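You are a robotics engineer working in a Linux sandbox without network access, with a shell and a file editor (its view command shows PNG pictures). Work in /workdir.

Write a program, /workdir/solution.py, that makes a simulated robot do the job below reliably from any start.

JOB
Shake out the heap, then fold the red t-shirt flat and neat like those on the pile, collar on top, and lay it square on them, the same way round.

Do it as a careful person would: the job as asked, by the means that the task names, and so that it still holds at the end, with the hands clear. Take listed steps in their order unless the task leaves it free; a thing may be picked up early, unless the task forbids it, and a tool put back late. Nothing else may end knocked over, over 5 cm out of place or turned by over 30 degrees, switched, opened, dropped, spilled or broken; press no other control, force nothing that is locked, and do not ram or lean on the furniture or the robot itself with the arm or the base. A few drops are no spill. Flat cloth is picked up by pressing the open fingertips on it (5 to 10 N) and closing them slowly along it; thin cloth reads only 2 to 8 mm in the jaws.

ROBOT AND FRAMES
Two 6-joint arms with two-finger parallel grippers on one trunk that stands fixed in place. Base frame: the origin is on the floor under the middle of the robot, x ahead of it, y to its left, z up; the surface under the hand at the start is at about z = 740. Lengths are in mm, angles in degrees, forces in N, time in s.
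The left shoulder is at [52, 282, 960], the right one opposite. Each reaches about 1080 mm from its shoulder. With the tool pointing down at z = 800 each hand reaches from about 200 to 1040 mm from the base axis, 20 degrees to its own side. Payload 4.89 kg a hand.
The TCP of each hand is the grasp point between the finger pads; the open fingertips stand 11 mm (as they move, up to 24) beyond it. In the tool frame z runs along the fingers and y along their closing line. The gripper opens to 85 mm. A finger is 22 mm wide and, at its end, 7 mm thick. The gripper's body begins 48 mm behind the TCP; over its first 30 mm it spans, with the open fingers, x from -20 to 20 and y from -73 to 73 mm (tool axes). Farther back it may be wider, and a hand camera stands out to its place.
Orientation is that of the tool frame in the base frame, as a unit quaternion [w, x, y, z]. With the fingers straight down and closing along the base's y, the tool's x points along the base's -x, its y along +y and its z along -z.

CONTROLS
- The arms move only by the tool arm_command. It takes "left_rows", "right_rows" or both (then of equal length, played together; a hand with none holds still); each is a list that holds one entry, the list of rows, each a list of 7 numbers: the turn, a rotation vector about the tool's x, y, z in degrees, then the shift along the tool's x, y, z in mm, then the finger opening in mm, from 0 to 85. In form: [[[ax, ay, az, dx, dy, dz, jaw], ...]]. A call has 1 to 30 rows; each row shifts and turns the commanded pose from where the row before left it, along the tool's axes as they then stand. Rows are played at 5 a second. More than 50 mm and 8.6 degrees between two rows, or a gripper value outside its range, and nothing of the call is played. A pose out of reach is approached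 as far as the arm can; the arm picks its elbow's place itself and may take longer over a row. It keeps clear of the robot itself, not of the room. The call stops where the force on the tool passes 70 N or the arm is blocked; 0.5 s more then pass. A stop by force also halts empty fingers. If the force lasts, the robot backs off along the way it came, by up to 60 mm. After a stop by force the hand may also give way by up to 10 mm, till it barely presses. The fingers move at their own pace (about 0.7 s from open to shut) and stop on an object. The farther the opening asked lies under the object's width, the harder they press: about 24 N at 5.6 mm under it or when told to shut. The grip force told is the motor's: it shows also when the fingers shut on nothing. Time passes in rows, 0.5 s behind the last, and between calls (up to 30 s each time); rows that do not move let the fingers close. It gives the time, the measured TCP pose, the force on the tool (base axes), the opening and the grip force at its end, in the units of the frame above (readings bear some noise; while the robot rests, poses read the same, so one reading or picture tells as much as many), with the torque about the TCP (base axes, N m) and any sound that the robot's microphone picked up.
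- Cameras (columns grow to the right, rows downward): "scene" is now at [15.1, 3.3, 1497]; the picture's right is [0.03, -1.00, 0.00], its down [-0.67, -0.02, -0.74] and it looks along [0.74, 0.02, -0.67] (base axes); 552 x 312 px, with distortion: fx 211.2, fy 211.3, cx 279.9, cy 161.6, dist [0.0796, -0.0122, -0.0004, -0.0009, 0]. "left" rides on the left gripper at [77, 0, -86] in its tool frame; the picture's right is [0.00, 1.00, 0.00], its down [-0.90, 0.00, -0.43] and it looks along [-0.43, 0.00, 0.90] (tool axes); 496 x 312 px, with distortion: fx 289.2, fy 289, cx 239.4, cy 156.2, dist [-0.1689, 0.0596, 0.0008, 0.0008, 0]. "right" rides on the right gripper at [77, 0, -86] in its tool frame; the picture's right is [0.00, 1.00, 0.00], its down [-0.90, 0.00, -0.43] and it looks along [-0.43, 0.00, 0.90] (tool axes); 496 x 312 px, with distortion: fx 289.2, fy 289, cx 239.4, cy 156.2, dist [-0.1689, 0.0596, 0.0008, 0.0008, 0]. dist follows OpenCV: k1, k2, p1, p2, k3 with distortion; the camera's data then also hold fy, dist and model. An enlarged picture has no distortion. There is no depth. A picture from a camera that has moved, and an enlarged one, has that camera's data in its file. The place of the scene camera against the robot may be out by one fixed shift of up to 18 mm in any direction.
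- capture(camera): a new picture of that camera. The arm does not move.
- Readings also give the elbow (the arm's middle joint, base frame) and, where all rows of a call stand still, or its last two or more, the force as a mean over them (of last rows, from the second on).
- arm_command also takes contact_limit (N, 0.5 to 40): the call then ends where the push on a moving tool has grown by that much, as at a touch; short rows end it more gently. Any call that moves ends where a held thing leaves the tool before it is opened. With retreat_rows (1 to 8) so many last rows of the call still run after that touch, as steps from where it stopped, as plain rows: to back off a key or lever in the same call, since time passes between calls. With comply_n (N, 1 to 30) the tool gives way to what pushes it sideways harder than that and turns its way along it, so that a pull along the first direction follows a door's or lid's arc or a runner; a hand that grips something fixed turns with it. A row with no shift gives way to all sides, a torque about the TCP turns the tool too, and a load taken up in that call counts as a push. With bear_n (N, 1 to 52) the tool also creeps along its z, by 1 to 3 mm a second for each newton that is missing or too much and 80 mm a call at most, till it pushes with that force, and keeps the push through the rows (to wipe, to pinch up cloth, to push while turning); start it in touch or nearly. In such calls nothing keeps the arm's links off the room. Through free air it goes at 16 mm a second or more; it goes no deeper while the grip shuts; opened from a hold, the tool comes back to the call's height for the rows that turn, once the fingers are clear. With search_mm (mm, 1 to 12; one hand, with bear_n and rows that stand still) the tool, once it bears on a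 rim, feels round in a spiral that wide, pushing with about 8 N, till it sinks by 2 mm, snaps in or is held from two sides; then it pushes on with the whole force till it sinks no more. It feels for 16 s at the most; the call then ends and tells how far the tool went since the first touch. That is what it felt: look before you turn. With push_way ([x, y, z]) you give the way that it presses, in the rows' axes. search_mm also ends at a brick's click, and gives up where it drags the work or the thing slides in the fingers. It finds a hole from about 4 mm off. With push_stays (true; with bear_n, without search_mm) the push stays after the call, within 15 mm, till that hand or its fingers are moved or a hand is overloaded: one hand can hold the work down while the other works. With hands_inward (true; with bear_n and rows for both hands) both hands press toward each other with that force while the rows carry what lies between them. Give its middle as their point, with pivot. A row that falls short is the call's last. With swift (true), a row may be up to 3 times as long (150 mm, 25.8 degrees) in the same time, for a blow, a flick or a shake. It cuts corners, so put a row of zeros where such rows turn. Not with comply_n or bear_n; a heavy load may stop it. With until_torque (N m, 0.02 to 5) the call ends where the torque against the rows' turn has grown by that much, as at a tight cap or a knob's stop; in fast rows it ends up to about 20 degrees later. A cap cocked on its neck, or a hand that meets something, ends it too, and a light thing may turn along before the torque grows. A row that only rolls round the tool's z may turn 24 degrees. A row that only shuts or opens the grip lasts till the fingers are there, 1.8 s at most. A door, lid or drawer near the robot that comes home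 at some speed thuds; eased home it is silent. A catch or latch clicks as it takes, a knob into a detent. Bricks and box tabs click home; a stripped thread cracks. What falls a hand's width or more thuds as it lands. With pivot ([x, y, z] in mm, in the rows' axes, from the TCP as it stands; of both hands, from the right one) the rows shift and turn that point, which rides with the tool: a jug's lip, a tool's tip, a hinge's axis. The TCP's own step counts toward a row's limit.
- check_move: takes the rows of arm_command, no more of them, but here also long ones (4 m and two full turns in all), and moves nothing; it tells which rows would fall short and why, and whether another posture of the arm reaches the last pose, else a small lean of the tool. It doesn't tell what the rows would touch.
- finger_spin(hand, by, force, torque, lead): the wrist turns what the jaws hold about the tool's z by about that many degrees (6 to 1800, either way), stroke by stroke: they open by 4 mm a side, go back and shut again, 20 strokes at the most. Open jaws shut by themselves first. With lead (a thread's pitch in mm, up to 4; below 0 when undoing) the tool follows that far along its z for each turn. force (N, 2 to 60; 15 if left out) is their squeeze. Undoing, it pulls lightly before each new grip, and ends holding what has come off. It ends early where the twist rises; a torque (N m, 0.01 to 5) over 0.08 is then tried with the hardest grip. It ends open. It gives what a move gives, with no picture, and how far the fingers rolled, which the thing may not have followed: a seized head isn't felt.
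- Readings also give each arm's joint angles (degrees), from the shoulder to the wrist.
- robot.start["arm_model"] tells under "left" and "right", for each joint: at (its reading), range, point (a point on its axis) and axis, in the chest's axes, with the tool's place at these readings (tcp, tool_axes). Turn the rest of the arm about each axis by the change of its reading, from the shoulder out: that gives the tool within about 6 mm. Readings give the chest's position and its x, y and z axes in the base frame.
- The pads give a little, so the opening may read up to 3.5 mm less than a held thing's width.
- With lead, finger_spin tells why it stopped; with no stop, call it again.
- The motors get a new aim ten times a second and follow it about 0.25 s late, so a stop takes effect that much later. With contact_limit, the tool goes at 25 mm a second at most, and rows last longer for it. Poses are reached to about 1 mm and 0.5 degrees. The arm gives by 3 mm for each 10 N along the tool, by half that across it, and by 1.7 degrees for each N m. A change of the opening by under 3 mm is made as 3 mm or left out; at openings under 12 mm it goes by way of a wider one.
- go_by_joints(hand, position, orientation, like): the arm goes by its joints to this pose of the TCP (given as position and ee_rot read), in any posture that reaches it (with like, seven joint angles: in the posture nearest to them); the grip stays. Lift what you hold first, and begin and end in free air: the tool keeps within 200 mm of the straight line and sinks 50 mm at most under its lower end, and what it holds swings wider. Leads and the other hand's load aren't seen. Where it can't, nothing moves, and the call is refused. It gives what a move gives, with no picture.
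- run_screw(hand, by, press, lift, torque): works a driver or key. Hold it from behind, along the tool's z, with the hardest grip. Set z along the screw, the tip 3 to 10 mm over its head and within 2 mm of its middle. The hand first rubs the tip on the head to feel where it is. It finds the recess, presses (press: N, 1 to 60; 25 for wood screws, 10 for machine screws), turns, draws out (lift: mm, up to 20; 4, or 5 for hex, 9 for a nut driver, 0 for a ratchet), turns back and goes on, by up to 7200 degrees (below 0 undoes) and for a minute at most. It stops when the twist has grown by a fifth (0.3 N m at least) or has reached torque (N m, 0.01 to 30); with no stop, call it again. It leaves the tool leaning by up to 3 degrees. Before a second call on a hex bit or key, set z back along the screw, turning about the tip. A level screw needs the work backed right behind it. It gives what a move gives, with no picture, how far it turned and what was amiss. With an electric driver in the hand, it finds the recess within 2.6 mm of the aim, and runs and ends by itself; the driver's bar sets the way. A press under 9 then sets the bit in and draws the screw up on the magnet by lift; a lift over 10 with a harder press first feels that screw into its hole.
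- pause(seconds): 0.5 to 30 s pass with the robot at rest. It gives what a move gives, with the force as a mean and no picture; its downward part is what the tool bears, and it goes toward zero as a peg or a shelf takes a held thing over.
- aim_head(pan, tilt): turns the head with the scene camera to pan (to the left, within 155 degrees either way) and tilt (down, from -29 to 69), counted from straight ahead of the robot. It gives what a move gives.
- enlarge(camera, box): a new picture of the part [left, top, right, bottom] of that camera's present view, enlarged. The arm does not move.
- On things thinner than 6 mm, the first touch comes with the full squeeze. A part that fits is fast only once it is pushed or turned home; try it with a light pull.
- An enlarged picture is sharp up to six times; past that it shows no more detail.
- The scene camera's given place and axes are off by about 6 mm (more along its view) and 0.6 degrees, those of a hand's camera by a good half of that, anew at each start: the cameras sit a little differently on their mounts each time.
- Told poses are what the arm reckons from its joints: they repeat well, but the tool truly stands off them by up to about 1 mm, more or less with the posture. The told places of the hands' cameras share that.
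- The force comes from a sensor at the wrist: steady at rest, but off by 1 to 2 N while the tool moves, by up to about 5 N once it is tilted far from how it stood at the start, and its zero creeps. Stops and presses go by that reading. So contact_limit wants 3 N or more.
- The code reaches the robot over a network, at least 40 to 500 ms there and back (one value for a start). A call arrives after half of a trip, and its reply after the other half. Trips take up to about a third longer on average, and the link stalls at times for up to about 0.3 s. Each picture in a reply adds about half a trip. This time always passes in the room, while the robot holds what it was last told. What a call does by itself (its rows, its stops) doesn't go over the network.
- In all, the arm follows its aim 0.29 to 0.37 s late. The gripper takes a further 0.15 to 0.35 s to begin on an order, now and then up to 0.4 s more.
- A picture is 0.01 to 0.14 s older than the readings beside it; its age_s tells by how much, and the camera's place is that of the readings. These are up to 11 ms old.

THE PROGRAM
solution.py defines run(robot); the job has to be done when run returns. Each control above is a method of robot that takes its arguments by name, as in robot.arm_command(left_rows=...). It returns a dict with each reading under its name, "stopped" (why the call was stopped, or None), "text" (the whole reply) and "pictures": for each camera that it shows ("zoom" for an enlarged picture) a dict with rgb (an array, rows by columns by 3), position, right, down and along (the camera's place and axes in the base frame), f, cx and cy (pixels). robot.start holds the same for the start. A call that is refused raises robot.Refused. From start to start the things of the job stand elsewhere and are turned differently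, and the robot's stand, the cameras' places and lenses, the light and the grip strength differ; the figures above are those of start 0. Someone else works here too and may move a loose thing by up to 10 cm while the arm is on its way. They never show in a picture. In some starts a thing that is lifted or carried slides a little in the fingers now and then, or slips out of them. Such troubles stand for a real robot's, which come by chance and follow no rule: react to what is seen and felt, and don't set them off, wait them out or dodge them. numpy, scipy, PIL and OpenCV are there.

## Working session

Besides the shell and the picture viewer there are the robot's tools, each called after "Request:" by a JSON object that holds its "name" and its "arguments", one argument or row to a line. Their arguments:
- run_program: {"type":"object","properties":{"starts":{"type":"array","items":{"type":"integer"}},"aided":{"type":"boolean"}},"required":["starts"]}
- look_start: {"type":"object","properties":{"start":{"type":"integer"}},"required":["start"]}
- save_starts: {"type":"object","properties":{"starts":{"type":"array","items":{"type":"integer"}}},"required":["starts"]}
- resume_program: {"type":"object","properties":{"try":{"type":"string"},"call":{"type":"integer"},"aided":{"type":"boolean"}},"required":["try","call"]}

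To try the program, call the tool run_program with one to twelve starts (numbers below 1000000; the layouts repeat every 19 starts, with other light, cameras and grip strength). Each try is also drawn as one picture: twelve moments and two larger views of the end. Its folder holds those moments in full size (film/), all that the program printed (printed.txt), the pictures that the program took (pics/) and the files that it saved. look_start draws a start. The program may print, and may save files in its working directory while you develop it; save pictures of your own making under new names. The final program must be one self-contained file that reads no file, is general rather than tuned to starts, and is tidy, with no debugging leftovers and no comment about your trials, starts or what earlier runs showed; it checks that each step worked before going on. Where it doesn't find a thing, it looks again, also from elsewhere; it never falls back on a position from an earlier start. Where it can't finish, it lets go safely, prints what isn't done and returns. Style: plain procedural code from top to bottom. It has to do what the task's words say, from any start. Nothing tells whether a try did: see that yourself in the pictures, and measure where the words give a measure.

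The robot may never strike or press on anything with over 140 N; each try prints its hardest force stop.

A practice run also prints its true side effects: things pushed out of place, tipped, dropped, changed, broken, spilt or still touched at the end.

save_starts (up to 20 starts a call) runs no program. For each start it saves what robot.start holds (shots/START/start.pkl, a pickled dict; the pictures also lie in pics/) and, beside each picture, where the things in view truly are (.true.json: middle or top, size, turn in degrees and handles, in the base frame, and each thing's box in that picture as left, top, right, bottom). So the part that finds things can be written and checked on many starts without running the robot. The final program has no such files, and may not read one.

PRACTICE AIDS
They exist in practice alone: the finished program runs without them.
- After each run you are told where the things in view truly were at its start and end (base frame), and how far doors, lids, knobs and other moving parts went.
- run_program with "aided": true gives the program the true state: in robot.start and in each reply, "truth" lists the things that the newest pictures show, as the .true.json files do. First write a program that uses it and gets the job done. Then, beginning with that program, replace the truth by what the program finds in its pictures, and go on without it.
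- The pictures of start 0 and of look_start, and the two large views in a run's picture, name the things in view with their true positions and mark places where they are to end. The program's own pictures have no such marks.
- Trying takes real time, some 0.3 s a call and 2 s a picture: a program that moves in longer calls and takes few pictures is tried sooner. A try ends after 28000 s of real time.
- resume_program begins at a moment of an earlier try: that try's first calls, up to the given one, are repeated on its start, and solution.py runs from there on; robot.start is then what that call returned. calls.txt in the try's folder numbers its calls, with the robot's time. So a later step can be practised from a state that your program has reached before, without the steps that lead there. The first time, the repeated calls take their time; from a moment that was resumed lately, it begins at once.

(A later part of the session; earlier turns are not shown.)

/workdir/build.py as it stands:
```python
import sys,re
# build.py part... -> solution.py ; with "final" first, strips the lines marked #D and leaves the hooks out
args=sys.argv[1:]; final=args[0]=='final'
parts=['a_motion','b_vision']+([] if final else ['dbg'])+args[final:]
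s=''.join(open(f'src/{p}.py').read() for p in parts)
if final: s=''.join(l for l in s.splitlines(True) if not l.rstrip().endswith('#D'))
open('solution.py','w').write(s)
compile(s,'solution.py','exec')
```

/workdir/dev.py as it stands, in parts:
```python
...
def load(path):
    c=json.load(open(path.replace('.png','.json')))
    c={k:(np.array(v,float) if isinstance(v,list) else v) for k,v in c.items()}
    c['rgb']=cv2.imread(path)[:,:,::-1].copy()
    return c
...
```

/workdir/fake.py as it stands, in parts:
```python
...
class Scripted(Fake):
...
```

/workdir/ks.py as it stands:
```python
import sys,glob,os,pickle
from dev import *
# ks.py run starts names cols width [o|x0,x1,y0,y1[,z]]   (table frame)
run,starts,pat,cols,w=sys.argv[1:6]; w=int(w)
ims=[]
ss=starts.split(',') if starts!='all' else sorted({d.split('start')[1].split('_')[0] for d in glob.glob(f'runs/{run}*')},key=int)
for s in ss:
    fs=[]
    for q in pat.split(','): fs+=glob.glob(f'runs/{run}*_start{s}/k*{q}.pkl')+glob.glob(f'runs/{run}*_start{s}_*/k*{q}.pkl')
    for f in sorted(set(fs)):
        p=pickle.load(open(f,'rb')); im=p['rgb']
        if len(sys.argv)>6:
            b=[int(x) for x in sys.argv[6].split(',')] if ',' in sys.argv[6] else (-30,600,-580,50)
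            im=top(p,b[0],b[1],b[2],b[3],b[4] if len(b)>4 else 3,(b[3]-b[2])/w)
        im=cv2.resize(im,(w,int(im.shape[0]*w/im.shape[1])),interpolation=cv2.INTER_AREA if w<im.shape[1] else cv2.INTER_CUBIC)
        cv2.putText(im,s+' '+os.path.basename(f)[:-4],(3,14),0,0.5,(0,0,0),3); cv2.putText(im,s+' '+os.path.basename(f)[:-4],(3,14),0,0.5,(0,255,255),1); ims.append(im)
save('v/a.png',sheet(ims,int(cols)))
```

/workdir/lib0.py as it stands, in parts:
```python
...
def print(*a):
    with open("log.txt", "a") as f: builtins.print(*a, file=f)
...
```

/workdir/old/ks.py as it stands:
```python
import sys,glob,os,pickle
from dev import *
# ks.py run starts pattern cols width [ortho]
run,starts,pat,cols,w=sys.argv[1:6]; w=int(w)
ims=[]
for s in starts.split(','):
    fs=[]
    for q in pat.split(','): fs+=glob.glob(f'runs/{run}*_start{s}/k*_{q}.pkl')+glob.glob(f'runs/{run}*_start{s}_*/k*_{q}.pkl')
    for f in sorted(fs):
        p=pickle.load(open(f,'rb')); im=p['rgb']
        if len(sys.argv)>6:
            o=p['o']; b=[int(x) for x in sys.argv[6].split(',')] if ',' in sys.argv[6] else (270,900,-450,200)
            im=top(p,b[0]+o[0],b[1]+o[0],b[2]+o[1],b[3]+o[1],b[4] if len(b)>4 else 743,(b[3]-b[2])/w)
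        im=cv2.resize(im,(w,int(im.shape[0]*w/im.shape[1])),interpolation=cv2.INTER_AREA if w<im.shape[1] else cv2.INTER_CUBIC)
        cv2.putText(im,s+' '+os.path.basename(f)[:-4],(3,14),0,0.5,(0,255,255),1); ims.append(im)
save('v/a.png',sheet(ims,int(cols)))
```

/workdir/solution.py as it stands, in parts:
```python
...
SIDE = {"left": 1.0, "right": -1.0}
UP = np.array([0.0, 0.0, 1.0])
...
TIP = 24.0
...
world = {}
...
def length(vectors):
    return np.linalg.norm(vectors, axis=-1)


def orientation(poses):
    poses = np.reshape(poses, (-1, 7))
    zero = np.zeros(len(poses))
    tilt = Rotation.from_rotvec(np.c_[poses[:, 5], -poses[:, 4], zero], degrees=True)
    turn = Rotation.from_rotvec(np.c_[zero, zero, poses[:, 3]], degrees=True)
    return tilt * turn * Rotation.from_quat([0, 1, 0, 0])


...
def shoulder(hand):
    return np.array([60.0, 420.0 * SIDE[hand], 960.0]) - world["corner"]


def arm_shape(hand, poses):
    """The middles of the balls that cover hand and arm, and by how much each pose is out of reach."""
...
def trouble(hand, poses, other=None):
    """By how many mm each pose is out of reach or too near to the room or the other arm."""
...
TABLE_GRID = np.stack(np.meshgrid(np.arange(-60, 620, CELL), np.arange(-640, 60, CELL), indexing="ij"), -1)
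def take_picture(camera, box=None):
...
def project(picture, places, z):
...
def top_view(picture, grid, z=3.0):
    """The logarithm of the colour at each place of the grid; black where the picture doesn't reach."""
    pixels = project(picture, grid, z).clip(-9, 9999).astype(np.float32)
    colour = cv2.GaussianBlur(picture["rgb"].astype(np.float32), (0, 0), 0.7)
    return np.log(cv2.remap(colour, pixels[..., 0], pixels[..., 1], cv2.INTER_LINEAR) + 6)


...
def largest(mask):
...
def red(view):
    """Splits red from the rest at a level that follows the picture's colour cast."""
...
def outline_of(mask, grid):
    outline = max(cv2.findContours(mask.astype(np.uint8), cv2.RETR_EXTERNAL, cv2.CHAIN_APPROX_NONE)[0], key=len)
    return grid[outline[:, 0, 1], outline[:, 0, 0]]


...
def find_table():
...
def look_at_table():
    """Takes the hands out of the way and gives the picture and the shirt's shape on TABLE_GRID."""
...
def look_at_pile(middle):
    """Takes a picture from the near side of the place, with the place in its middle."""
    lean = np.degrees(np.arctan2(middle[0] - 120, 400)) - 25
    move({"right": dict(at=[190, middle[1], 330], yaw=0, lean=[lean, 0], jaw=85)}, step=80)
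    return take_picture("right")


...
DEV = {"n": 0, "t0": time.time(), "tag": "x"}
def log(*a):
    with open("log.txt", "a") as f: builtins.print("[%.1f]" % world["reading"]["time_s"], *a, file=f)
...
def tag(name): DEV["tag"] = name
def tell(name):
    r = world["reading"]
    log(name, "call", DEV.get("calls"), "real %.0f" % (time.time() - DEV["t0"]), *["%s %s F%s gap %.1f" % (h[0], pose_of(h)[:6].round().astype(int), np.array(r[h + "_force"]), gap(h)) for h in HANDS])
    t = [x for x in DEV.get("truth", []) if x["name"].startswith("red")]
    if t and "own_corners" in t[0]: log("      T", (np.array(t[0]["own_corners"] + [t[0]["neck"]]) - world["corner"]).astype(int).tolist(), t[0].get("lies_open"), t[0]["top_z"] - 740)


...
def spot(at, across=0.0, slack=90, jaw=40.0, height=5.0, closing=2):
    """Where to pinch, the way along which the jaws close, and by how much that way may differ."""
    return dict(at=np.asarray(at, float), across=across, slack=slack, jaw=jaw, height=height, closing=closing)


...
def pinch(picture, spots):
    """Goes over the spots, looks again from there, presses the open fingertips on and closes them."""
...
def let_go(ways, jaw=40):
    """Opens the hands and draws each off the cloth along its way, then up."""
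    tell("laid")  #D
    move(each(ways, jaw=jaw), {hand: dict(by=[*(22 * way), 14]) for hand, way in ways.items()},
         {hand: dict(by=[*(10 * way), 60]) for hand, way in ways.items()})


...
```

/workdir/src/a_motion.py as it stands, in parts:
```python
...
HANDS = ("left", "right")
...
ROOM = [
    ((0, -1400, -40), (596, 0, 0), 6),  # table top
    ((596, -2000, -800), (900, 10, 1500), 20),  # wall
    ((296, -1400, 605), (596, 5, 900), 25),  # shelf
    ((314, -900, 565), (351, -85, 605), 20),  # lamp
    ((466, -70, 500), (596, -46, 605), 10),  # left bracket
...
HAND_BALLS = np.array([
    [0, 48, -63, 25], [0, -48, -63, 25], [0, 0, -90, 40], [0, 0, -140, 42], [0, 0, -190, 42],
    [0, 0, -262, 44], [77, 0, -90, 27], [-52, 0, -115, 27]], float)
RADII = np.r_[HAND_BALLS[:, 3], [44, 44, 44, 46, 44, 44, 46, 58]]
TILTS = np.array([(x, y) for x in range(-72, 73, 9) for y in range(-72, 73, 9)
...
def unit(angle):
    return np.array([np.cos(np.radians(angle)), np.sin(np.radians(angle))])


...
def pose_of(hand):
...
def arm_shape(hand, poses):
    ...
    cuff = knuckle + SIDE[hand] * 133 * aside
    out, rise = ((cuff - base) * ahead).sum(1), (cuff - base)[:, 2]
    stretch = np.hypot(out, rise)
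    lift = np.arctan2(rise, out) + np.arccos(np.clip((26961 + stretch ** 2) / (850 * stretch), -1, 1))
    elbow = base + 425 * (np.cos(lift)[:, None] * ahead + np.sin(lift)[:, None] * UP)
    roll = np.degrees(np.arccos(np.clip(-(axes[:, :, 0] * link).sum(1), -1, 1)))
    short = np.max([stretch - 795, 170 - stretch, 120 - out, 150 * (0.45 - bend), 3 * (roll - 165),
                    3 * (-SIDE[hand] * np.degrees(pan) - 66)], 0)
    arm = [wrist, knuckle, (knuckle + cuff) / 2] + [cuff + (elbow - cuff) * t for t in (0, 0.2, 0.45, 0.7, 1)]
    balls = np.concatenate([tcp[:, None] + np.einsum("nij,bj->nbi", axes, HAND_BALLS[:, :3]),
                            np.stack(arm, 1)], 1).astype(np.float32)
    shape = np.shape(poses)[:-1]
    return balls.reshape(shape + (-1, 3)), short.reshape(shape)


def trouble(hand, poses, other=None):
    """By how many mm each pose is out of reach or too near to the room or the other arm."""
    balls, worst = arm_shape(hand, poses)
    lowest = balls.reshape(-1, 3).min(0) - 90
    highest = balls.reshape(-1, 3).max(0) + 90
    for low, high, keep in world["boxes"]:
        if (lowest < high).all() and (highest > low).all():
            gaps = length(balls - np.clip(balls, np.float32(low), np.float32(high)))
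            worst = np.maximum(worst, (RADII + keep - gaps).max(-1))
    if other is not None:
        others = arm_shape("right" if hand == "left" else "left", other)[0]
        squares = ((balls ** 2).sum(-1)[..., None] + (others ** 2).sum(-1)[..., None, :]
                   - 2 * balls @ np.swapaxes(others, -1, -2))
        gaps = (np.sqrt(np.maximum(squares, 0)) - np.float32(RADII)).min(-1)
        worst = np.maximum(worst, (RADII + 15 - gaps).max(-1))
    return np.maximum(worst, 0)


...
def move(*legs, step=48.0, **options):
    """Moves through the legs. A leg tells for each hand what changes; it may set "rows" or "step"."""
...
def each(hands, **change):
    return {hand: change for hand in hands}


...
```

```bash
cd /workdir; cat > /tmp/caps.py <<'E'
import sys,re; sys.path.insert(0,'/workdir')
import numpy as np, solution as S
from solution import *
def caps(hand,pose):
    flat=np.reshape(pose,(-1,7)); axes=orientation(flat).as_matrix(); along=axes[:,:,2]
    tcp=flat[:,:3]-TIP*along; wrist=tcp-242*along; base=shoulder(hand)
    span=length((wrist-base)[:,:2])
    pan=np.arctan2(*(wrist-base).T[1::-1])+SIDE[hand]*np.arcsin(133/np.maximum(span,134))
    ahead=np.c_[np.cos(pan),np.sin(pan),0*pan]; aside=np.cross(UP,ahead); link=np.cross(along,aside); link/=length(link)[:,None]
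    knuckle=wrist-100*link; cuff=knuckle+SIDE[hand]*133*aside
    out,rise=((cuff-base)*ahead).sum(1),(cuff-base)[:,2]; stretch=np.hypot(out,rise)
    lift=np.arctan2(rise,out)+np.arccos(np.clip((26961+stretch**2)/(850*stretch),-1,1))
    elbow=base+425*(np.cos(lift)[:,None]*ahead+np.sin(lift)[:,None]*UP)
    i=(-SIDE[hand]*aside)[0]; e=elbow[0]; c=cuff[0]; k=knuckle[0]; w=wrist[0]; a=along[0]; t=tcp[0]; X=axes[0][:,0]; Y=axes[0][:,1]
    return dict(shoulder=(base+38*i,base+158*i,60),upper=(base+138*i,base+138*i+(e-base)*400/425,50),elbow=(e+27*i,e+147*i,55),fore=(e+7*i,c+7*i,38),
       w1=(c-13*i,c+127*i,40),w2=(k-10*link[0],k+110*link[0],40),w3=(w-20*a,w+100*a,40),grip=(w+100*a,t-80*a,40),fing=(t-60*a-45*Y,t-60*a+45*Y,25),cam=(t-90*a+77*X,t-90*a+76*X,25)),np.degrees(pan[0])
def dist(A,B):
    r=[]
    for n,(a,b,ra) in A.items():
        for m,(c,d,rb) in B.items():
            P=np.linspace(a,b,25);Q=np.linspace(c,d,25); r.append((round(length(P[:,None]-Q).min()-ra-rb),n,m))
    return sorted(r)[:2]
for s in range(12):
    L=[l for l in open(f'/workdir/runs/010_start{s}/log.txt') if '      T' not in l]
    world['corner']=np.array([float(x) for x in re.findall(r'-?\d+\.',L[0].split('corner')[1])])
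    for k,l in enumerate(L):
        m=re.search(r'(\w+) call.* l \[(.*?)\].* r \[(.*?)\]',l)
        if not m: continue
        pl,pr=[np.array([float(x) for x in g.split()]+[0]) for g in m.groups()[1:]]
        ev='other arm' in L[k-1] and L[k-1].split(']')[0]==l.split(']')[0]
        A,pa=caps('left',pl);B,pb=caps('right',pr); d=dist(A,B)
        if ev or d[0][0]<70: print(s,l.split(']')[0],m.group(1),'EVENT' if ev else '     ',d,round(pa),round(pb))
E
python /tmp/caps.py
```

```text
0 [114.5 sides EVENT [(34, 'w1', 'w2'), (45, 'w1', 'w1')] -54 32
0 [131.2 laid       [(51, 'cam', 'grip'), (53, 'cam', 'w3')] -23 21
1 [115.5 laid       [(28, 'w2', 'shoulder'), (28, 'w3', 'shoulder')] -61 -50
1 [137.7 laid EVENT [(32, 'w1', 'w2'), (43, 'w1', 'w1')] -58 3
2 [147.2 laid EVENT [(29, 'w1', 'w2'), (40, 'w1', 'w1')] -48 34
3 [161.8 laid EVENT [(36, 'w1', 'w2'), (45, 'fore', 'w2')] -56 12
4 [86.3 laid       [(67, 'w2', 'shoulder'), (70, 'w3', 'shoulder')] -60 -30
4 [107.3 laid       [(29, 'w1', 'w2'), (40, 'w1', 'w1')] -59 16
4 [110.5 sides EVENT [(21, 'w1', 'w2'), (30, 'w1', 'w1')] -62 20
4 [117.7 pinched       [(10, 'w1', 'w2'), (21, 'w1', 'w1')] -61 20
5 [118.7 laid       [(26, 'w3', 'shoulder'), (27, 'w2', 'shoulder')] -63 -50
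5 [140.4 laid       [(21, 'w1', 'w2'), (31, 'w1', 'w1')] -59 4
5 [186.6 laid       [(61, 'w2', 'w2'), (67, 'grip', 'grip')] -40 -6
6 [58.6 laid       [(68, 'w2', 'shoulder'), (73, 'w3', 'shoulder')] -60 -64
6 [89.4 laid       [(58, 'w2', 'shoulder'), (63, 'w3', 'shoulder')] -60 -63
6 [117.4 laid EVENT [(27, 'w3', 'upper'), (32, 'w2', 'shoulder')] -62 -54
7 [209.2 laid       [(27, 'w1', 'w2'), (38, 'w1', 'w1')] -57 26
7 [212.8 sides EVENT [(20, 'w1', 'w2'), (31, 'w1', 'w1')] -59 30
7 [228.2 laid       [(28, 'cam', 'fing'), (36, 'fing', 'fing')] -35 -2
8 [135.6 laid EVENT [(29, 'w1', 'w2'), (38, 'fore', 'w2')] -54 18
9 [156.9 laid EVENT [(21, 'w1', 'w2'), (32, 'w1', 'w1')] -57 38
9 [178.2 laid       [(65, 'cam', 'grip'), (73, 'cam', 'fing')] -37 42
9 [201.6 pinched       [(64, 'grip', 'grip'), (70, 'fing', 'grip')] -31 33
10 [92.5 laid       [(27, 'w2', 'shoulder'), (27, 'w3', 'shoulder')] -63 -57
10 [113.6 laid       [(34, 'w1', 'w2'), (40, 'w1', 'w1')] -64 11
11 [125.7 laid       [(30, 'w3', 'shoulder'), (31, 'w2', 'shoulder')] -61 -50
11 [147.9 laid EVENT [(36, 'w1', 'w2'), (39, 'w3', 'fore')] -56 4
11 [151.7 sides EVENT [(38, 'w1', 'w2'), (39, 'w3', 'fore')] -60 7
```

```bash
cd /workdir; head -3 runs/010_start1/log.txt | cut -c1-250; grep -E "collar|halved" runs/010_start1/log.txt | cut -c1-200; cat runs/010_start1/printed.txt | head; python - <<'E'
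import json,glob
for f in sorted(glob.glob('shots/1/pics/*.true.json'))[:3]:
    print(f); 
    for t in json.load(open(f)): print('  ',json.dumps(t)[:420])
E
```

```text
[3.1] corner [ 350. -112.  740.]
[8.3] pile {'middle': array([ 180.6, -684.3]), 'heading': np.float64(29.079551503290787), 'length': np.float64(215.84756672420343), 'width': np.float64(171.1085106067896)}
[11.2] look call 9 real 17 l [ 80 120 230   0   0   0] F[-0.3 -0.2  0. ] gap 85.1 r [ 151 -236  498    0  -12    0] F[ 0.2  0.7 -0.2] gap 85.1
[120.4] collar [ 463. -165.] 7.3 79 axis 13.9 length 442.0
[183.2] halved call 99 real 1244 l [ 79 120 229 -76   0   0] F[ 0.7 -0.2 -0.2] gap 85.1 r [ 150 -235  500    0  -12    0] F[-0.4  0.4 -0.6] gap 84.8
shots/1/pics/000_left.true.json
   "time_s"
   "things"
shots/1/pics/000_right.true.json
   "time_s"
   "things"
shots/1/pics/000_scene.true.json
   "time_s"
   "things"
```

View /workdir/runs/010_start1/film.png

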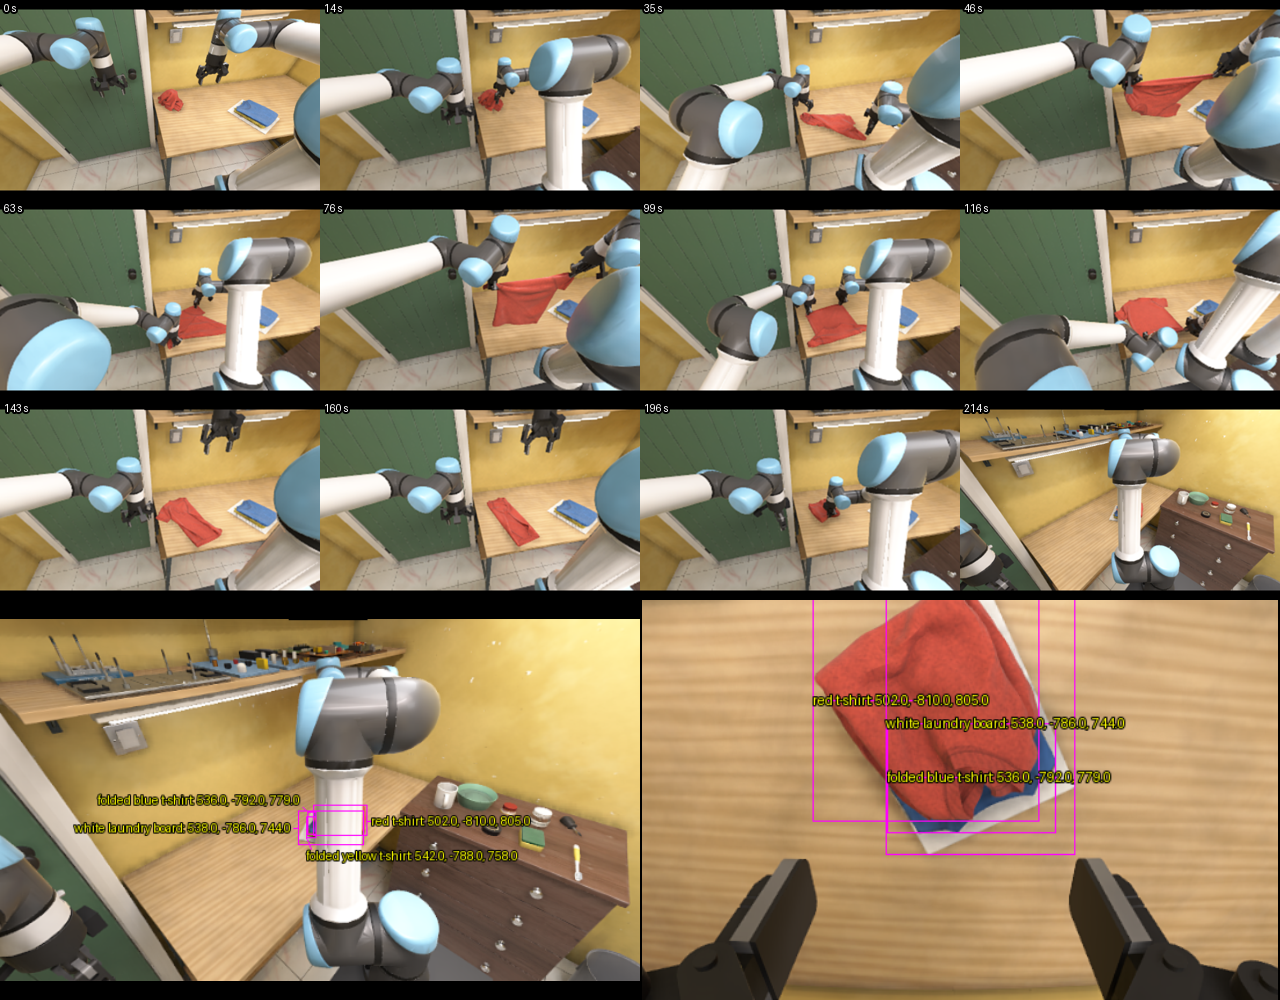

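```bash
cd /workdir; python - <<'E'
import json,glob,pickle
for s in (1,0):
  for t in json.load(open(f'shots/{s}/pics/000_scene.true.json'))['things']:
    if 'shirt' in t['name'] or 'board' in t['name']: print('  ',json.dumps(t)[:520])
for k in ('k38_half','k42_end'):
  p=pickle.load(open(f'runs/010_start1/{k}.pkl','rb')); print(p['truth'])
E
O=v/a.png python ks.py 010 0,1,8 pile 3 450 60,510,-900,-480,44
```

```text
   {"name": "red t-shirt", "centre": [793.0, -241.0, 772.0], "corners": [[670.0, -275.0, 748.0], [737.0, -334.0, 742.0], [900.0, -182.0, 743.0], [855.0, -147.0, 744.0]], "top_z": 851.0, "own_corners": [[798.0, -162.0, 741.0], [797.0, -235.0, 741.0], [689.0, -278.0, 741.0], [876.0, -196.0, 741.0]], "lies_open": 0.2, "neck": [760.0, -322.0, 745.0], "box": [272, 137, 317, 176]}
   {"name": "red t-shirt", "centre": [818.0, 15.0, 772.0], "corners": [[706.0, -44.0, 749.0], [784.0, -88.0, 742.0], [899.0, 3.0, 743.0], [855.0, 122.0, 744.0]], "top_z": 851.0, "own_corners": [[806.0, 93.0, 741.0], [821.0, 22.0, 741.0], [725.0, -44.0, 741.0], [885.0, 75.0, 741.0]], "lies_open": 0.2, "neck": [804.0, -71.0, 745.0], "box": [262, 144, 303, 182]}
{'name': 'red t-shirt', 'centre': [685.0, -309.0, 753.0], 'corners': [[576.0, -249.0, 762.0], [618.0, -416.0, 760.0], [820.0, -359.0, 744.0], [775.0, -211.0, 762.0]], 'top_z': 780.0, 'own_corners': [[793.0, -308.0, 744.0], [767.0, -263.0, 743.0], [696.0, -353.0, 753.0], [683.0, -243.0, 751.0]], 'lies_open': 0.27, 'neck': [793.0, -279.0, 742.0]}
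{'name': 'red t-shirt', 'centre': [502.0, -810.0, 805.0], 'corners': [[384.0, -776.0, 810.0], [473.0, -926.0, 817.0], [629.0, -816.0, 798.0], [556.0, -701.0, 805.0]], 'top_z': 835.0, 'own_corners': [[562.0, -736.0, 803.0], [615.0, -799.0, 796.0], [486.0, -770.0, 806.0], [552.0, -856.0, 806.0]], 'lies_open': 0.26, 'neck': [585.0, -747.0, 795.0]}
```

View /workdir/v/a.png

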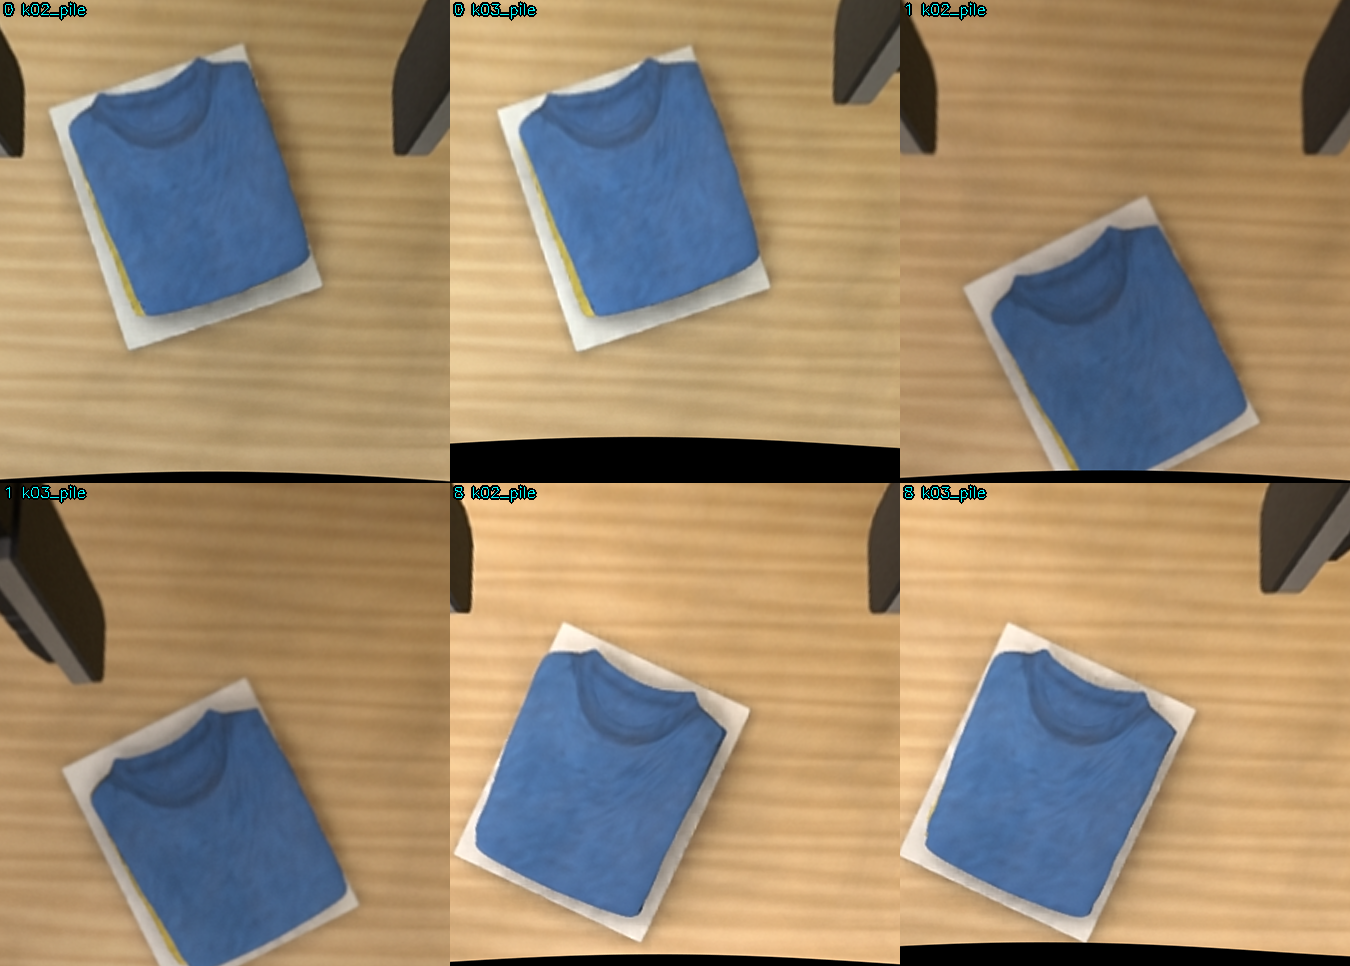

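```bash
cd /workdir; python - <<'E'
s=open('src/a_motion.py').read()
s=s.replace("RADII = np.r_[HAND_BALLS[:, 3], [44, 44, 44, 46, 44, 44, 46, 58]]","RADII = np.r_[HAND_BALLS[:, 3], [44, 44, 44, 46, 44, 44, 46, 58, 58, 62, 54, 54, 54]]\nARM_GAPS = np.float32(RADII + np.r_[[6] * 3, [16] * 3, 6, 6, [16] * 13])")
s=s.replace("""for t in (0, 0.2, 0.45, 0.7, 1)]
""","""for t in (0, 0.2, 0.45, 0.7, 1)]
    arm += [base + (elbow - base) * t - SIDE[hand] * offset * aside
            for t, offset in ((1, 147), (0, 158), (0.22, 138), (0.45, 138), (0.7, 138))]
""")
s=s.replace("""        gaps = (np.sqrt(np.maximum(squares, 0)) - np.float32(RADII)).min(-1)
        worst = np.maximum(worst, (RADII + 15 - gaps).max(-1))""","""        gaps = (np.sqrt(np.maximum(squares, 0)) - ARM_GAPS).min(-1)
        worst = np.maximum(worst, (ARM_GAPS - gaps).max(-1))""")
open('src/a_motion.py','w').write(s)
E
cat > src/e_exp.py <<'E'


def resume(robot, corner):
    corner = np.array(corner, float)
    chest = (np.array([-200, -520, 0]) - corner, np.array([120, 520, 950]) - corner, 0)
    world.update(robot=robot, reading=robot.start, corner=corner, boxes=ROOM + [chest],
                 jaw={h: 85.0 if robot.start[h + "_finger_gap"] > 12 else 0.0 for h in HANDS})


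def snap(name, at, half=260):
    tag(name)
    p = dict(world["reading"]["pictures"]["left"]) if False else DEV["leftpic"]
    uv = project(p, np.array(at[:2], float), at[2]); r = half * p["f"] / length(np.array(at) - p["position"])
    take_picture("left", np.clip([uv[0] - r, uv[1] - r * .63, uv[0] + r, uv[1] + r * .63], 0, [495, 311, 495, 311]))


def watch():
    move({"left": dict(at=[250, 0, 240], yaw=-90, lean=[0, -40])}, step=80)
    tag("w"); DEV["leftpic"] = take_picture("left")


def end_look(pile):
    tag("end"); x, y = pile["middle"]
    move({"right": dict(at=[pose_of("right")[0], y, 200])}, step=80)
    look_at_pile(pile["middle"]); tell("end")


def run(robot):
    resume(robot, [350, -112, 740])
    pile = dict(middle=np.array([180.6, -684.3]), heading=29.0, length=216, width=171)
    tag("half"); picture = take_picture("right")
    shirt = largest(red(top_view(picture, TABLE_GRID, 12)))
    heading = 14.0
    outline = outline_of(shirt, TABLE_GRID)
    along, side = outline @ unit(heading), outline @ unit(heading + 90)
    A, S, PA, PS = unit(heading), unit(heading + 90), unit(pile["heading"]), unit(pile["heading"] + 90)
    log("packet", along.min(), along.max(), side.min(), side.max())
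    middle = (along.min() + along.max()) / 2 * A + (side.min() + side.max()) / 2 * S
    L, W = np.ptp(along), np.ptp(side)
    R = lambda at, z, **k: {"right": dict(at=[*at, z], **k)}
    if VARIANT == "page":
        edge = side[np.abs(along - middle @ A) < 15].max()
        at = (middle @ A) * A + (edge - 14) * S
        pinch(picture, {"right": spot(at, heading + 90, 0, 60, 12, 3)})
        yaw = pose_of("right")[3]
        move(R(at - 30 * S, 80), R(at - 100 * S, 150), R(at - 190 * S, 165), R(at - 270 * S, 120, lean=20 * S), step=35)
        watch()
        snap("s", [*(at - 200 * S), 50])
        move(R(pile["middle"] + 110 * PS, 110, lean=30 * PS, yaw=yaw + 15), step=30)
        snap("s", [*(pile["middle"] + 150 * PS), 50])
        move(R(pile["middle"], 90), step=25)
        snap("s", [*(pile["middle"] + 50 * PS), 50])
        move(R(pile["middle"] - 70 * PS, 68, lean=40 * PS), step=25)
        snap("s", [*pile["middle"], 50])
        let_go({"right": -PS}, 55)
    end_look(pile)
E
cat > exp.sh <<'E'
#!/bin/bash
python build.py c_unfold d_fold e_exp && printf '\nVARIANT = "%s"\n' "$1" >> solution.py
E
chmod +x exp.sh; ./exp.sh page; cat > /tmp/dryexp.py <<'E'
import sys,os; sys.path.insert(0,'/workdir'); os.makedirs('/tmp/f',exist_ok=True); os.chdir('/tmp/f'); os.system('rm -f /tmp/f/*')
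from fake import *; import solution as S
r=Scripted(1,(180,-684,29)); S.world.update(robot=r,reading=r.start,jaw={h:85. for h in S.HANDS}); S.find_table(); S.look_at_table(); r.stage=7; r.start=r.r
S.run(r); print(open('log.txt').read())
E
python /tmp/dryexp.py | cut -c1-200
```

```text
Traceback (most recent call last):
  File "/tmp/dryexp.py", line 4, in <module>
    S.run(r); print(open('log.txt').read())
    ~~~~~^^^
  File "/workdir/solution.py", line 819, in run
    pinch(picture, {"right": spot(at, heading + 90, 0, 60, 12, 3)})
    ~~~~~^^^^^^^^^^^^^^^^^^^^^^^^^^^^^^^^^^^^^^^^^^^^^^^^^^^^^^^^^^
  File "/workdir/solution.py", line 482, in pinch
    move(lowered, over, step=85)
    ~~~~^^^^^^^^^^^^^^^^^^^^^^^^
  File "/workdir/solution.py", line 221, in move
    raise Setback("no clear way for the %s hand" % hand)
solution.Setback: no clear way for the right hand
```

```bash
cd /workdir; cat /tmp/f/log.txt; cat > /tmp/t.py <<'E'
import sys,os; sys.path.insert(0,'/workdir'); os.chdir('/tmp/f')
from solution import *
world.update(corner=np.array([350,-112,740.]),boxes=ROOM)
R=np.array([150,-235,500,0,-12,0,85.]); L=np.array([80,120,230,0,0,0,85.])
for R in (R,np.array([320,-120,80,-76,0,0,85.]),np.array([320,-120,80,104,0,0,85.])):
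  a=arm_shape('right',R[None])[0][0]; b=arm_shape('left',L[None])[0][0]
  g=length(a[:,None]-b)-ARM_GAPS[:,None]-ARM_GAPS; print(g.min(),np.unravel_index(g.argmin(),g.shape),trouble('right',R[None]))
E
python /tmp/t.py
```

```text
[3.0] corner [ 352. -110.  740.]
[3.0]   tight left 52 [ 63. 240. 274.   0.  18. -36.  85.]
[3.0]   tight right 44 [ 36. -66. 500.  -0.  18.  63.  85.]
[5.1] packet 320.34886201596373 428.95938790581954 -380.0429474349116 -202.5179516845641
[5.1]   tight right 52 [ 363. -131.  117.   13.   17.   45.   85.]
235.77701 (np.int64(0), np.int64(5)) [0.]
155.80077 (np.int64(9), np.int64(1)) [0.]
155.80077 (np.int64(9), np.int64(1)) [0.]
```

```bash
cd /workdir; cat > /tmp/t.py <<'E'
import sys,os; sys.path.insert(0,'/workdir'); os.chdir('/tmp/f')
from solution import *
world.update(corner=np.array([350,-112,740.]),boxes=ROOM)
R0=np.array([0,-8,500,0,-8,0,85.]); L0=np.array([50,362,300,0,0,0,85.]);R1=np.array([150,-235,500,0,-12,0,85.]); L1=np.array([80,120,230,0,0,0,85.])
for t in np.linspace(0,1,6):
  R=R0+(R1-R0)*t; L=L0+(L1-L0)*t
  a=arm_shape('right',R[None])[0][0]; b=arm_shape('left',L[None])[0][0]
  g=length(a[:,None]-b)-ARM_GAPS[:,None]-ARM_GAPS; print(g.min(),np.unravel_index(g.argmin(),g.shape),trouble('right',R[None]),trouble('left',L[None]))
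print(a.round())
E
python /tmp/t.py
```

```text
233.22186 (np.int64(0), np.int64(5)) [0.] [0.]
228.55807 (np.int64(0), np.int64(5)) [0.] [0.]
226.46542 (np.int64(0), np.int64(5)) [0.] [0.]
226.99182 (np.int64(0), np.int64(5)) [0.] [0.]
230.12158 (np.int64(0), np.int64(5)) [0.] [0.]
235.77701 (np.int64(0), np.int64(5)) [0.] [0.]
[[ 168. -187.  585.]
 [ 168. -283.  585.]
 [ 174. -235.  612.]
 [ 184. -235.  660.]
 [ 194. -235.  709.]
 [ 209. -235.  780.]
 [  98. -235.  628.]
 [ 230. -235.  625.]
 [ 205. -235.  760.]
 [ 108. -223.  781.]
 [ 100. -289.  781.]
 [  92. -355.  781.]
 [  19. -346.  754.]
 [ -72. -335.  720.]
 [-163. -324.  686.]
 [-273. -310.  645.]
 [-255. -164.  645.]
 [-271. -151.  220.]
 [-269. -171.  313.]
 [-265. -172.  411.]
 [-261. -173.  517.]]
```

```bash
cd /workdir; python - <<'E'
s=open('src/a_motion.py').read()
s=s.replace("""    lowest = balls.reshape(-1, 3).min(0) - 90
    highest = balls.reshape(-1, 3).max(0) + 90
""","""    outer = balls[..., :len(RADII), :]
    lowest, highest = outer.reshape(-1, 3).min(0) - 90, outer.reshape(-1, 3).max(0) + 90
""").replace("gaps = length(balls - np.clip(balls, np.float32(low), np.float32(high)))","gaps = length(outer - np.clip(outer, np.float32(low), np.float32(high)))")
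s=s.replace("46, 58, 58, 62, 54, 54, 54]]\nARM_GAPS = np.float32(RADII + np.r_[[6] * 3, [16] * 3, 6, 6, [16] * 13])","46, 58, 58]]\nARM_GAPS = np.float32(np.r_[RADII, 62, 54, 54, 54] + np.r_[[6] * 3, [16] * 3, 6, 6, [16] * 13])")
open('src/a_motion.py','w').write(s)
E
./exp.sh page; python /tmp/dryexp.py | cut -c1-200
```

```text
[3.0] corner [ 352. -110.  740.]
[4.5] packet 195.23026806002937 431.38382314957084 -390.23496477662553 -189.52719735074714
[6.8]   shift [0. 0.] 0.005
[10.0] pinched call 10 real 0 l [ 80 122 230   0   0   0] F[0. 0. 0.] gap 85.0 r [ 355 -129    6   14    0    0] F[0. 0. 0.] gap 3.0
[21.9] laid call 21 real 0 l [250   0 240 -90   0 -40] F[0. 0. 0.] gap 85.0 r [ 215 -746   68   29  -19   35] F[0. 0. 0.] gap 3.0
[26.2] end call 25 real 1 l [250   0 240 -90   0 -40] F[0. 0. 0.] gap 85.0 r [ 190 -684  330    0   -7    0] F[0. 0. 0.] gap 85.0
```

Request:
{"name": "resume_program", "arguments": {
  "try": "010_start1",
  "call": 98,
  "aided": true
}}

```text
start 1: the program ran to its end; ended at 212 s after 20 calls; force stops 0; side effects: none; picture: runs/011_start1/film.png
truly, at the start (base frame, mm): red t-shirt middle [793.0, -241.0, 772.0], its own corners (two of the hem, then the upper outer ends) [[798.0, -162.0, 741.0], [797.0, -235.0, 741.0], [689.0, -278.0, 741.0], [876.0, -196.0, 741.0]], the middle of its top edge [760.0, -322.0, 745.0], 20% lying open; door middle [864.0, 349.0, 999.0], turned to 0.0 degrees (shut 0.0, open 100.0); light switch rocker middle [934.0, -300.0, 1193.0], turned to 7.0 degrees (shut -7.0, open 7.0)
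truly, at the end (base frame, mm): red t-shirt middle [523.0, -791.0, 800.0], its own corners (two of the hem, then the upper outer ends) [[583.0, -651.0, 774.0], [628.0, -795.0, 800.0], [520.0, -748.0, 798.0], [563.0, -804.0, 812.0]], the middle of its top edge [556.0, -731.0, 795.0], 29% lying open; folded blue t-shirt middle [547.0, -812.0, 779.0], turned -57.0 degrees; folded yellow t-shirt middle [548.0, -799.0, 758.0], turned -62.0 degrees; white laundry board middle [538.0, -786.0, 744.0], turned -64.0 degrees; light switch rocker middle [934.0, -300.0, 1193.0], turned to 7.0 degrees (shut -7.0, open 7.0)
truly, parts that move: door turns from 0 (shut) to 100 (open) degrees: 0 at the start, 0 to 0 on the way, 0 at the end; light switch rocker turns from -7 (shut) to 7 (open) degrees: 7 at the start, 7 to 7 on the way, 7 at the end
```

```bash
cd /workdir; cut -c1-190 runs/011_start1/log.txt; python ks.py 011 1 grip,s,end 3 470
```

```text
[183.2] packet 177.208073167297 389.2476830131914 -371.42765237290723 -180.744981080594
[185.5]   shift [-0. -2.] 0.003
[191.7] pinched call 5 real 819 l [ 79 120 229 -76   0   0] F[-0.2 -0.1 -0.3] gap 85.1 r [ 323 -122    9   14    1    0] F[ 0.1 -0.8  6.7] gap 7.3
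[191.7]       T [[440, -172, 4], [412, -126, 4], [344, -218, 12], [329, -112, 3], [439, -143, 2]] 0.25 42.0
[204.9] laid call 16 real 915 l [250   1 240 -90   0 -40] F[ 0.6 -1.9  0.2] gap 85.1 r [ 215 -745   68   29  -19   35] F[ 0.   1.9 -0.4] gap 6.3
[204.9]       T [[233, -539, 34], [275, -681, 63], [171, -636, 59], [213, -692, 74], [206, -620, 55]] 0.27 112.0
[211.8] end call 20 real 935 l [250   0 240 -90   0 -40] F[ 0.9 -1.9  0.5] gap 85.1 r [ 190 -683  330    0   -7    0] F[-0.2  0.  -0.1] gap 85.1
[211.8]       T [[233, -539, 34], [278, -683, 60], [170, -636, 58], [213, -692, 72], [206, -619, 55]] 0.29 94.0
```

View /workdir/v/a.png

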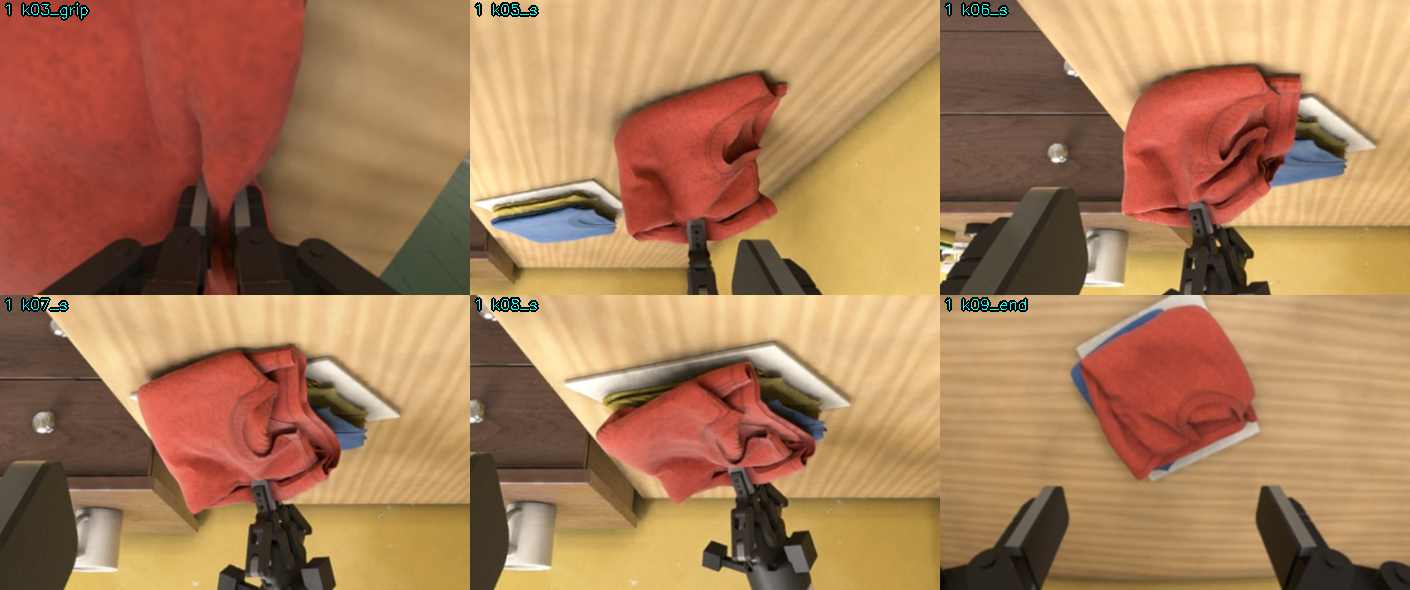

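```bash
cd /workdir; python - <<'E'
s=open('src/e_exp.py').read()
s=s.replace("    end_look(pile)\n","""    if VARIANT.startswith("hang"):
        _, jaw, inset, back = VARIANT.split(); jaw, inset, back = float(jaw), float(inset), float(back)
        edge = along[np.abs(side - middle @ S) < 15].min()
        at = (middle @ S) * S + (edge + inset) * A
        pinch(picture, {"right": spot(at, heading, 0, jaw, 12, 3)})
        yaw = pose_of("right")[3]; turn = -np.sign(yaw - heading)
        move(R(at + 30 * A, 110), R([200, -330], 260), R([200, -400], 290, yaw=yaw + 90 * turn - heading), step=40)
        move({"left": dict(at=[200, 0, 200], yaw=-90, lean=[0, -55])}, step=80)
        tag("w"); DEV["leftpic"] = take_picture("left")
        face = unit(90 * turn + 180)
        for lean in (0, -35, 35):
            move({"right": dict(lean=lean * face)}, dict(each(["right"]), rows=3)); snap("s", [200, -400, 200], 200)
        move({"right": dict(lean=[0, 0], yaw=yaw + 180 * turn - heading)})
        for lean in (0, 35, -35):
            move({"right": dict(lean=[lean, 0])}, dict(each(["right"]), rows=3)); snap("s", [200, -400, 200], 200)
        drop = 200; end = pile["middle"] - (108 - 25) * PA
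        move(R(end + drop * PA, 44 + drop + 25, lean=back * PA, yaw=yaw + 180 * turn - heading + pile["heading"]), dict(each(["right"]), rows=3))
        snap("s", [*(end + drop * PA), 130], 200)
        move(R(end + (drop - 50) * PA, 44 + drop - 60), step=25)
        snap("s", [*(end + drop * PA), 100], 200)
        move(R(end + 50 * PA, 44 + 60, lean=[0, 0]), R(end, 44 + 22, lean=30 * PA), step=25)
        snap("s", [*pile["middle"], 70], 200)
        let_go({"right": -PA}, 55)
    end_look(pile)
""")
open('src/e_exp.py','w').write(s)
s=open('ks.py').read().replace("p=pickle.load(open(f,'rb')); im=p['rgb']","p=pickle.load(open(f,'rb')); im=p['rgb']\n        if p['down'][2]>0.2 or p['down'][0]>0.5: im=im[::-1,::-1].copy()")
open('ks.py','w').write(s)
E
./exp.sh "hang 70 16 -35"; python /tmp/dryexp.py | cut -c1-200
```

```text
[3.0] corner [ 352. -110.  740.]
[4.5] packet 195.23026806002937 431.38382314957084 -390.23496477662553 -189.52719735074714
[6.8]   shift [-0. -2.] 0.005
[10.0] pinched call 10 real 1 l [ 80 122 230   0   0   0] F[0. 0. 0.] gap 85.0 r [ 280 -231    3  104    0    0] F[0. 0. 0.] gap 3.0
[44.8] laid call 33 real 2 l [200   0 200 -90   0 -55] F[0. 0. 0.] gap 85.0 r [ 108 -725   66  -61   26   15] F[0. 0. 0.] gap 3.0
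[49.3] end call 37 real 2 l [200   0 200 -90   0 -55] F[0. 0. 0.] gap 85.0 r [ 190 -684  330    0   -7    0] F[0. 0. 0.] gap 85.0
```

Request:
{"name": "resume_program", "arguments": {
  "try": "010_start1",
  "call": 98,
  "aided": true
}}

```text
start 1: the program ran to its end; ended at 237 s after 32 calls; force stops 0; side effects: none; picture: runs/012_start1/film.png
truly, at the start (base frame, mm): red t-shirt middle [793.0, -241.0, 772.0], its own corners (two of the hem, then the upper outer ends) [[798.0, -162.0, 741.0], [797.0, -235.0, 741.0], [689.0, -278.0, 741.0], [876.0, -196.0, 741.0]], the middle of its top edge [760.0, -322.0, 745.0], 20% lying open; door middle [864.0, 349.0, 999.0], turned to 0.0 degrees (shut 0.0, open 100.0); light switch rocker middle [934.0, -300.0, 1193.0], turned to 7.0 degrees (shut -7.0, open 7.0)
truly, at the end (base frame, mm): red t-shirt middle [539.0, -789.0, 810.0], its own corners (two of the hem, then the upper outer ends) [[569.0, -728.0, 793.0], [617.0, -832.0, 791.0], [557.0, -728.0, 815.0], [611.0, -811.0, 816.0]], the middle of its top edge [610.0, -741.0, 798.0], 24% lying open; folded blue t-shirt middle [536.0, -792.0, 779.0], turned -62.0 degrees; folded yellow t-shirt middle [542.0, -788.0, 758.0], turned -65.0 degrees; white laundry board middle [538.0, -786.0, 744.0], turned -64.0 degrees
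truly, parts that move: door turns from 0 (shut) to 100 (open) degrees: 0 at the start, 0 to 0 on the way, 0 at the end; light switch rocker turns from -7 (shut) to 7 (open) degrees: 7 at the start, 7 to 7 on the way, 7 at the end
```

```bash
cd /workdir; cut -c1-190 runs/012_start1/log.txt; python ks.py 012 1 grip,s,end 4 380
```

```text
[183.2] packet 177.208073167297 389.7315268043908 -371.42765237290723 -180.73976479283934
[186.5]   shift [2. 4.] 0.001
[195.6] pinched call 5 real 78 l [ 79 120 229 -76   1   0] F[0.4 0.1 0. ] gap 85.1 r [ 257 -217    8  104    1    0] F[ 0.3 -0.2  6.8] gap 6.9
[195.6]       T [[422, -205, 7], [397, -158, 4], [323, -247, 12], [313, -137, 11], [424, -173, 2]] 0.24 40.0
[231.7] laid call 28 real 322 l [200   0 200 -90   0 -55] F[ 0.9 -2.9  0.6] gap 85.1 r [ 108 -725   66  -61   26   14] F[-0.6  0.9 -0.1] gap 3.6
[231.7]       T [[219, -617, 56], [266, -720, 51], [205, -618, 76], [258, -699, 80], [260, -629, 58]] 0.24 101.0
[237.2] end call 32 real 336 l [200   0 199 -90   0 -55] F[ 1.  -3.1  0.5] gap 85.1 r [ 189 -684  331    0   -7    0] F[-0.1  0.3  0.2] gap 85.1
[237.2]       T [[219, -616, 53], [267, -720, 51], [207, -616, 75], [261, -699, 76], [260, -629, 58]] 0.24 102.0
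```

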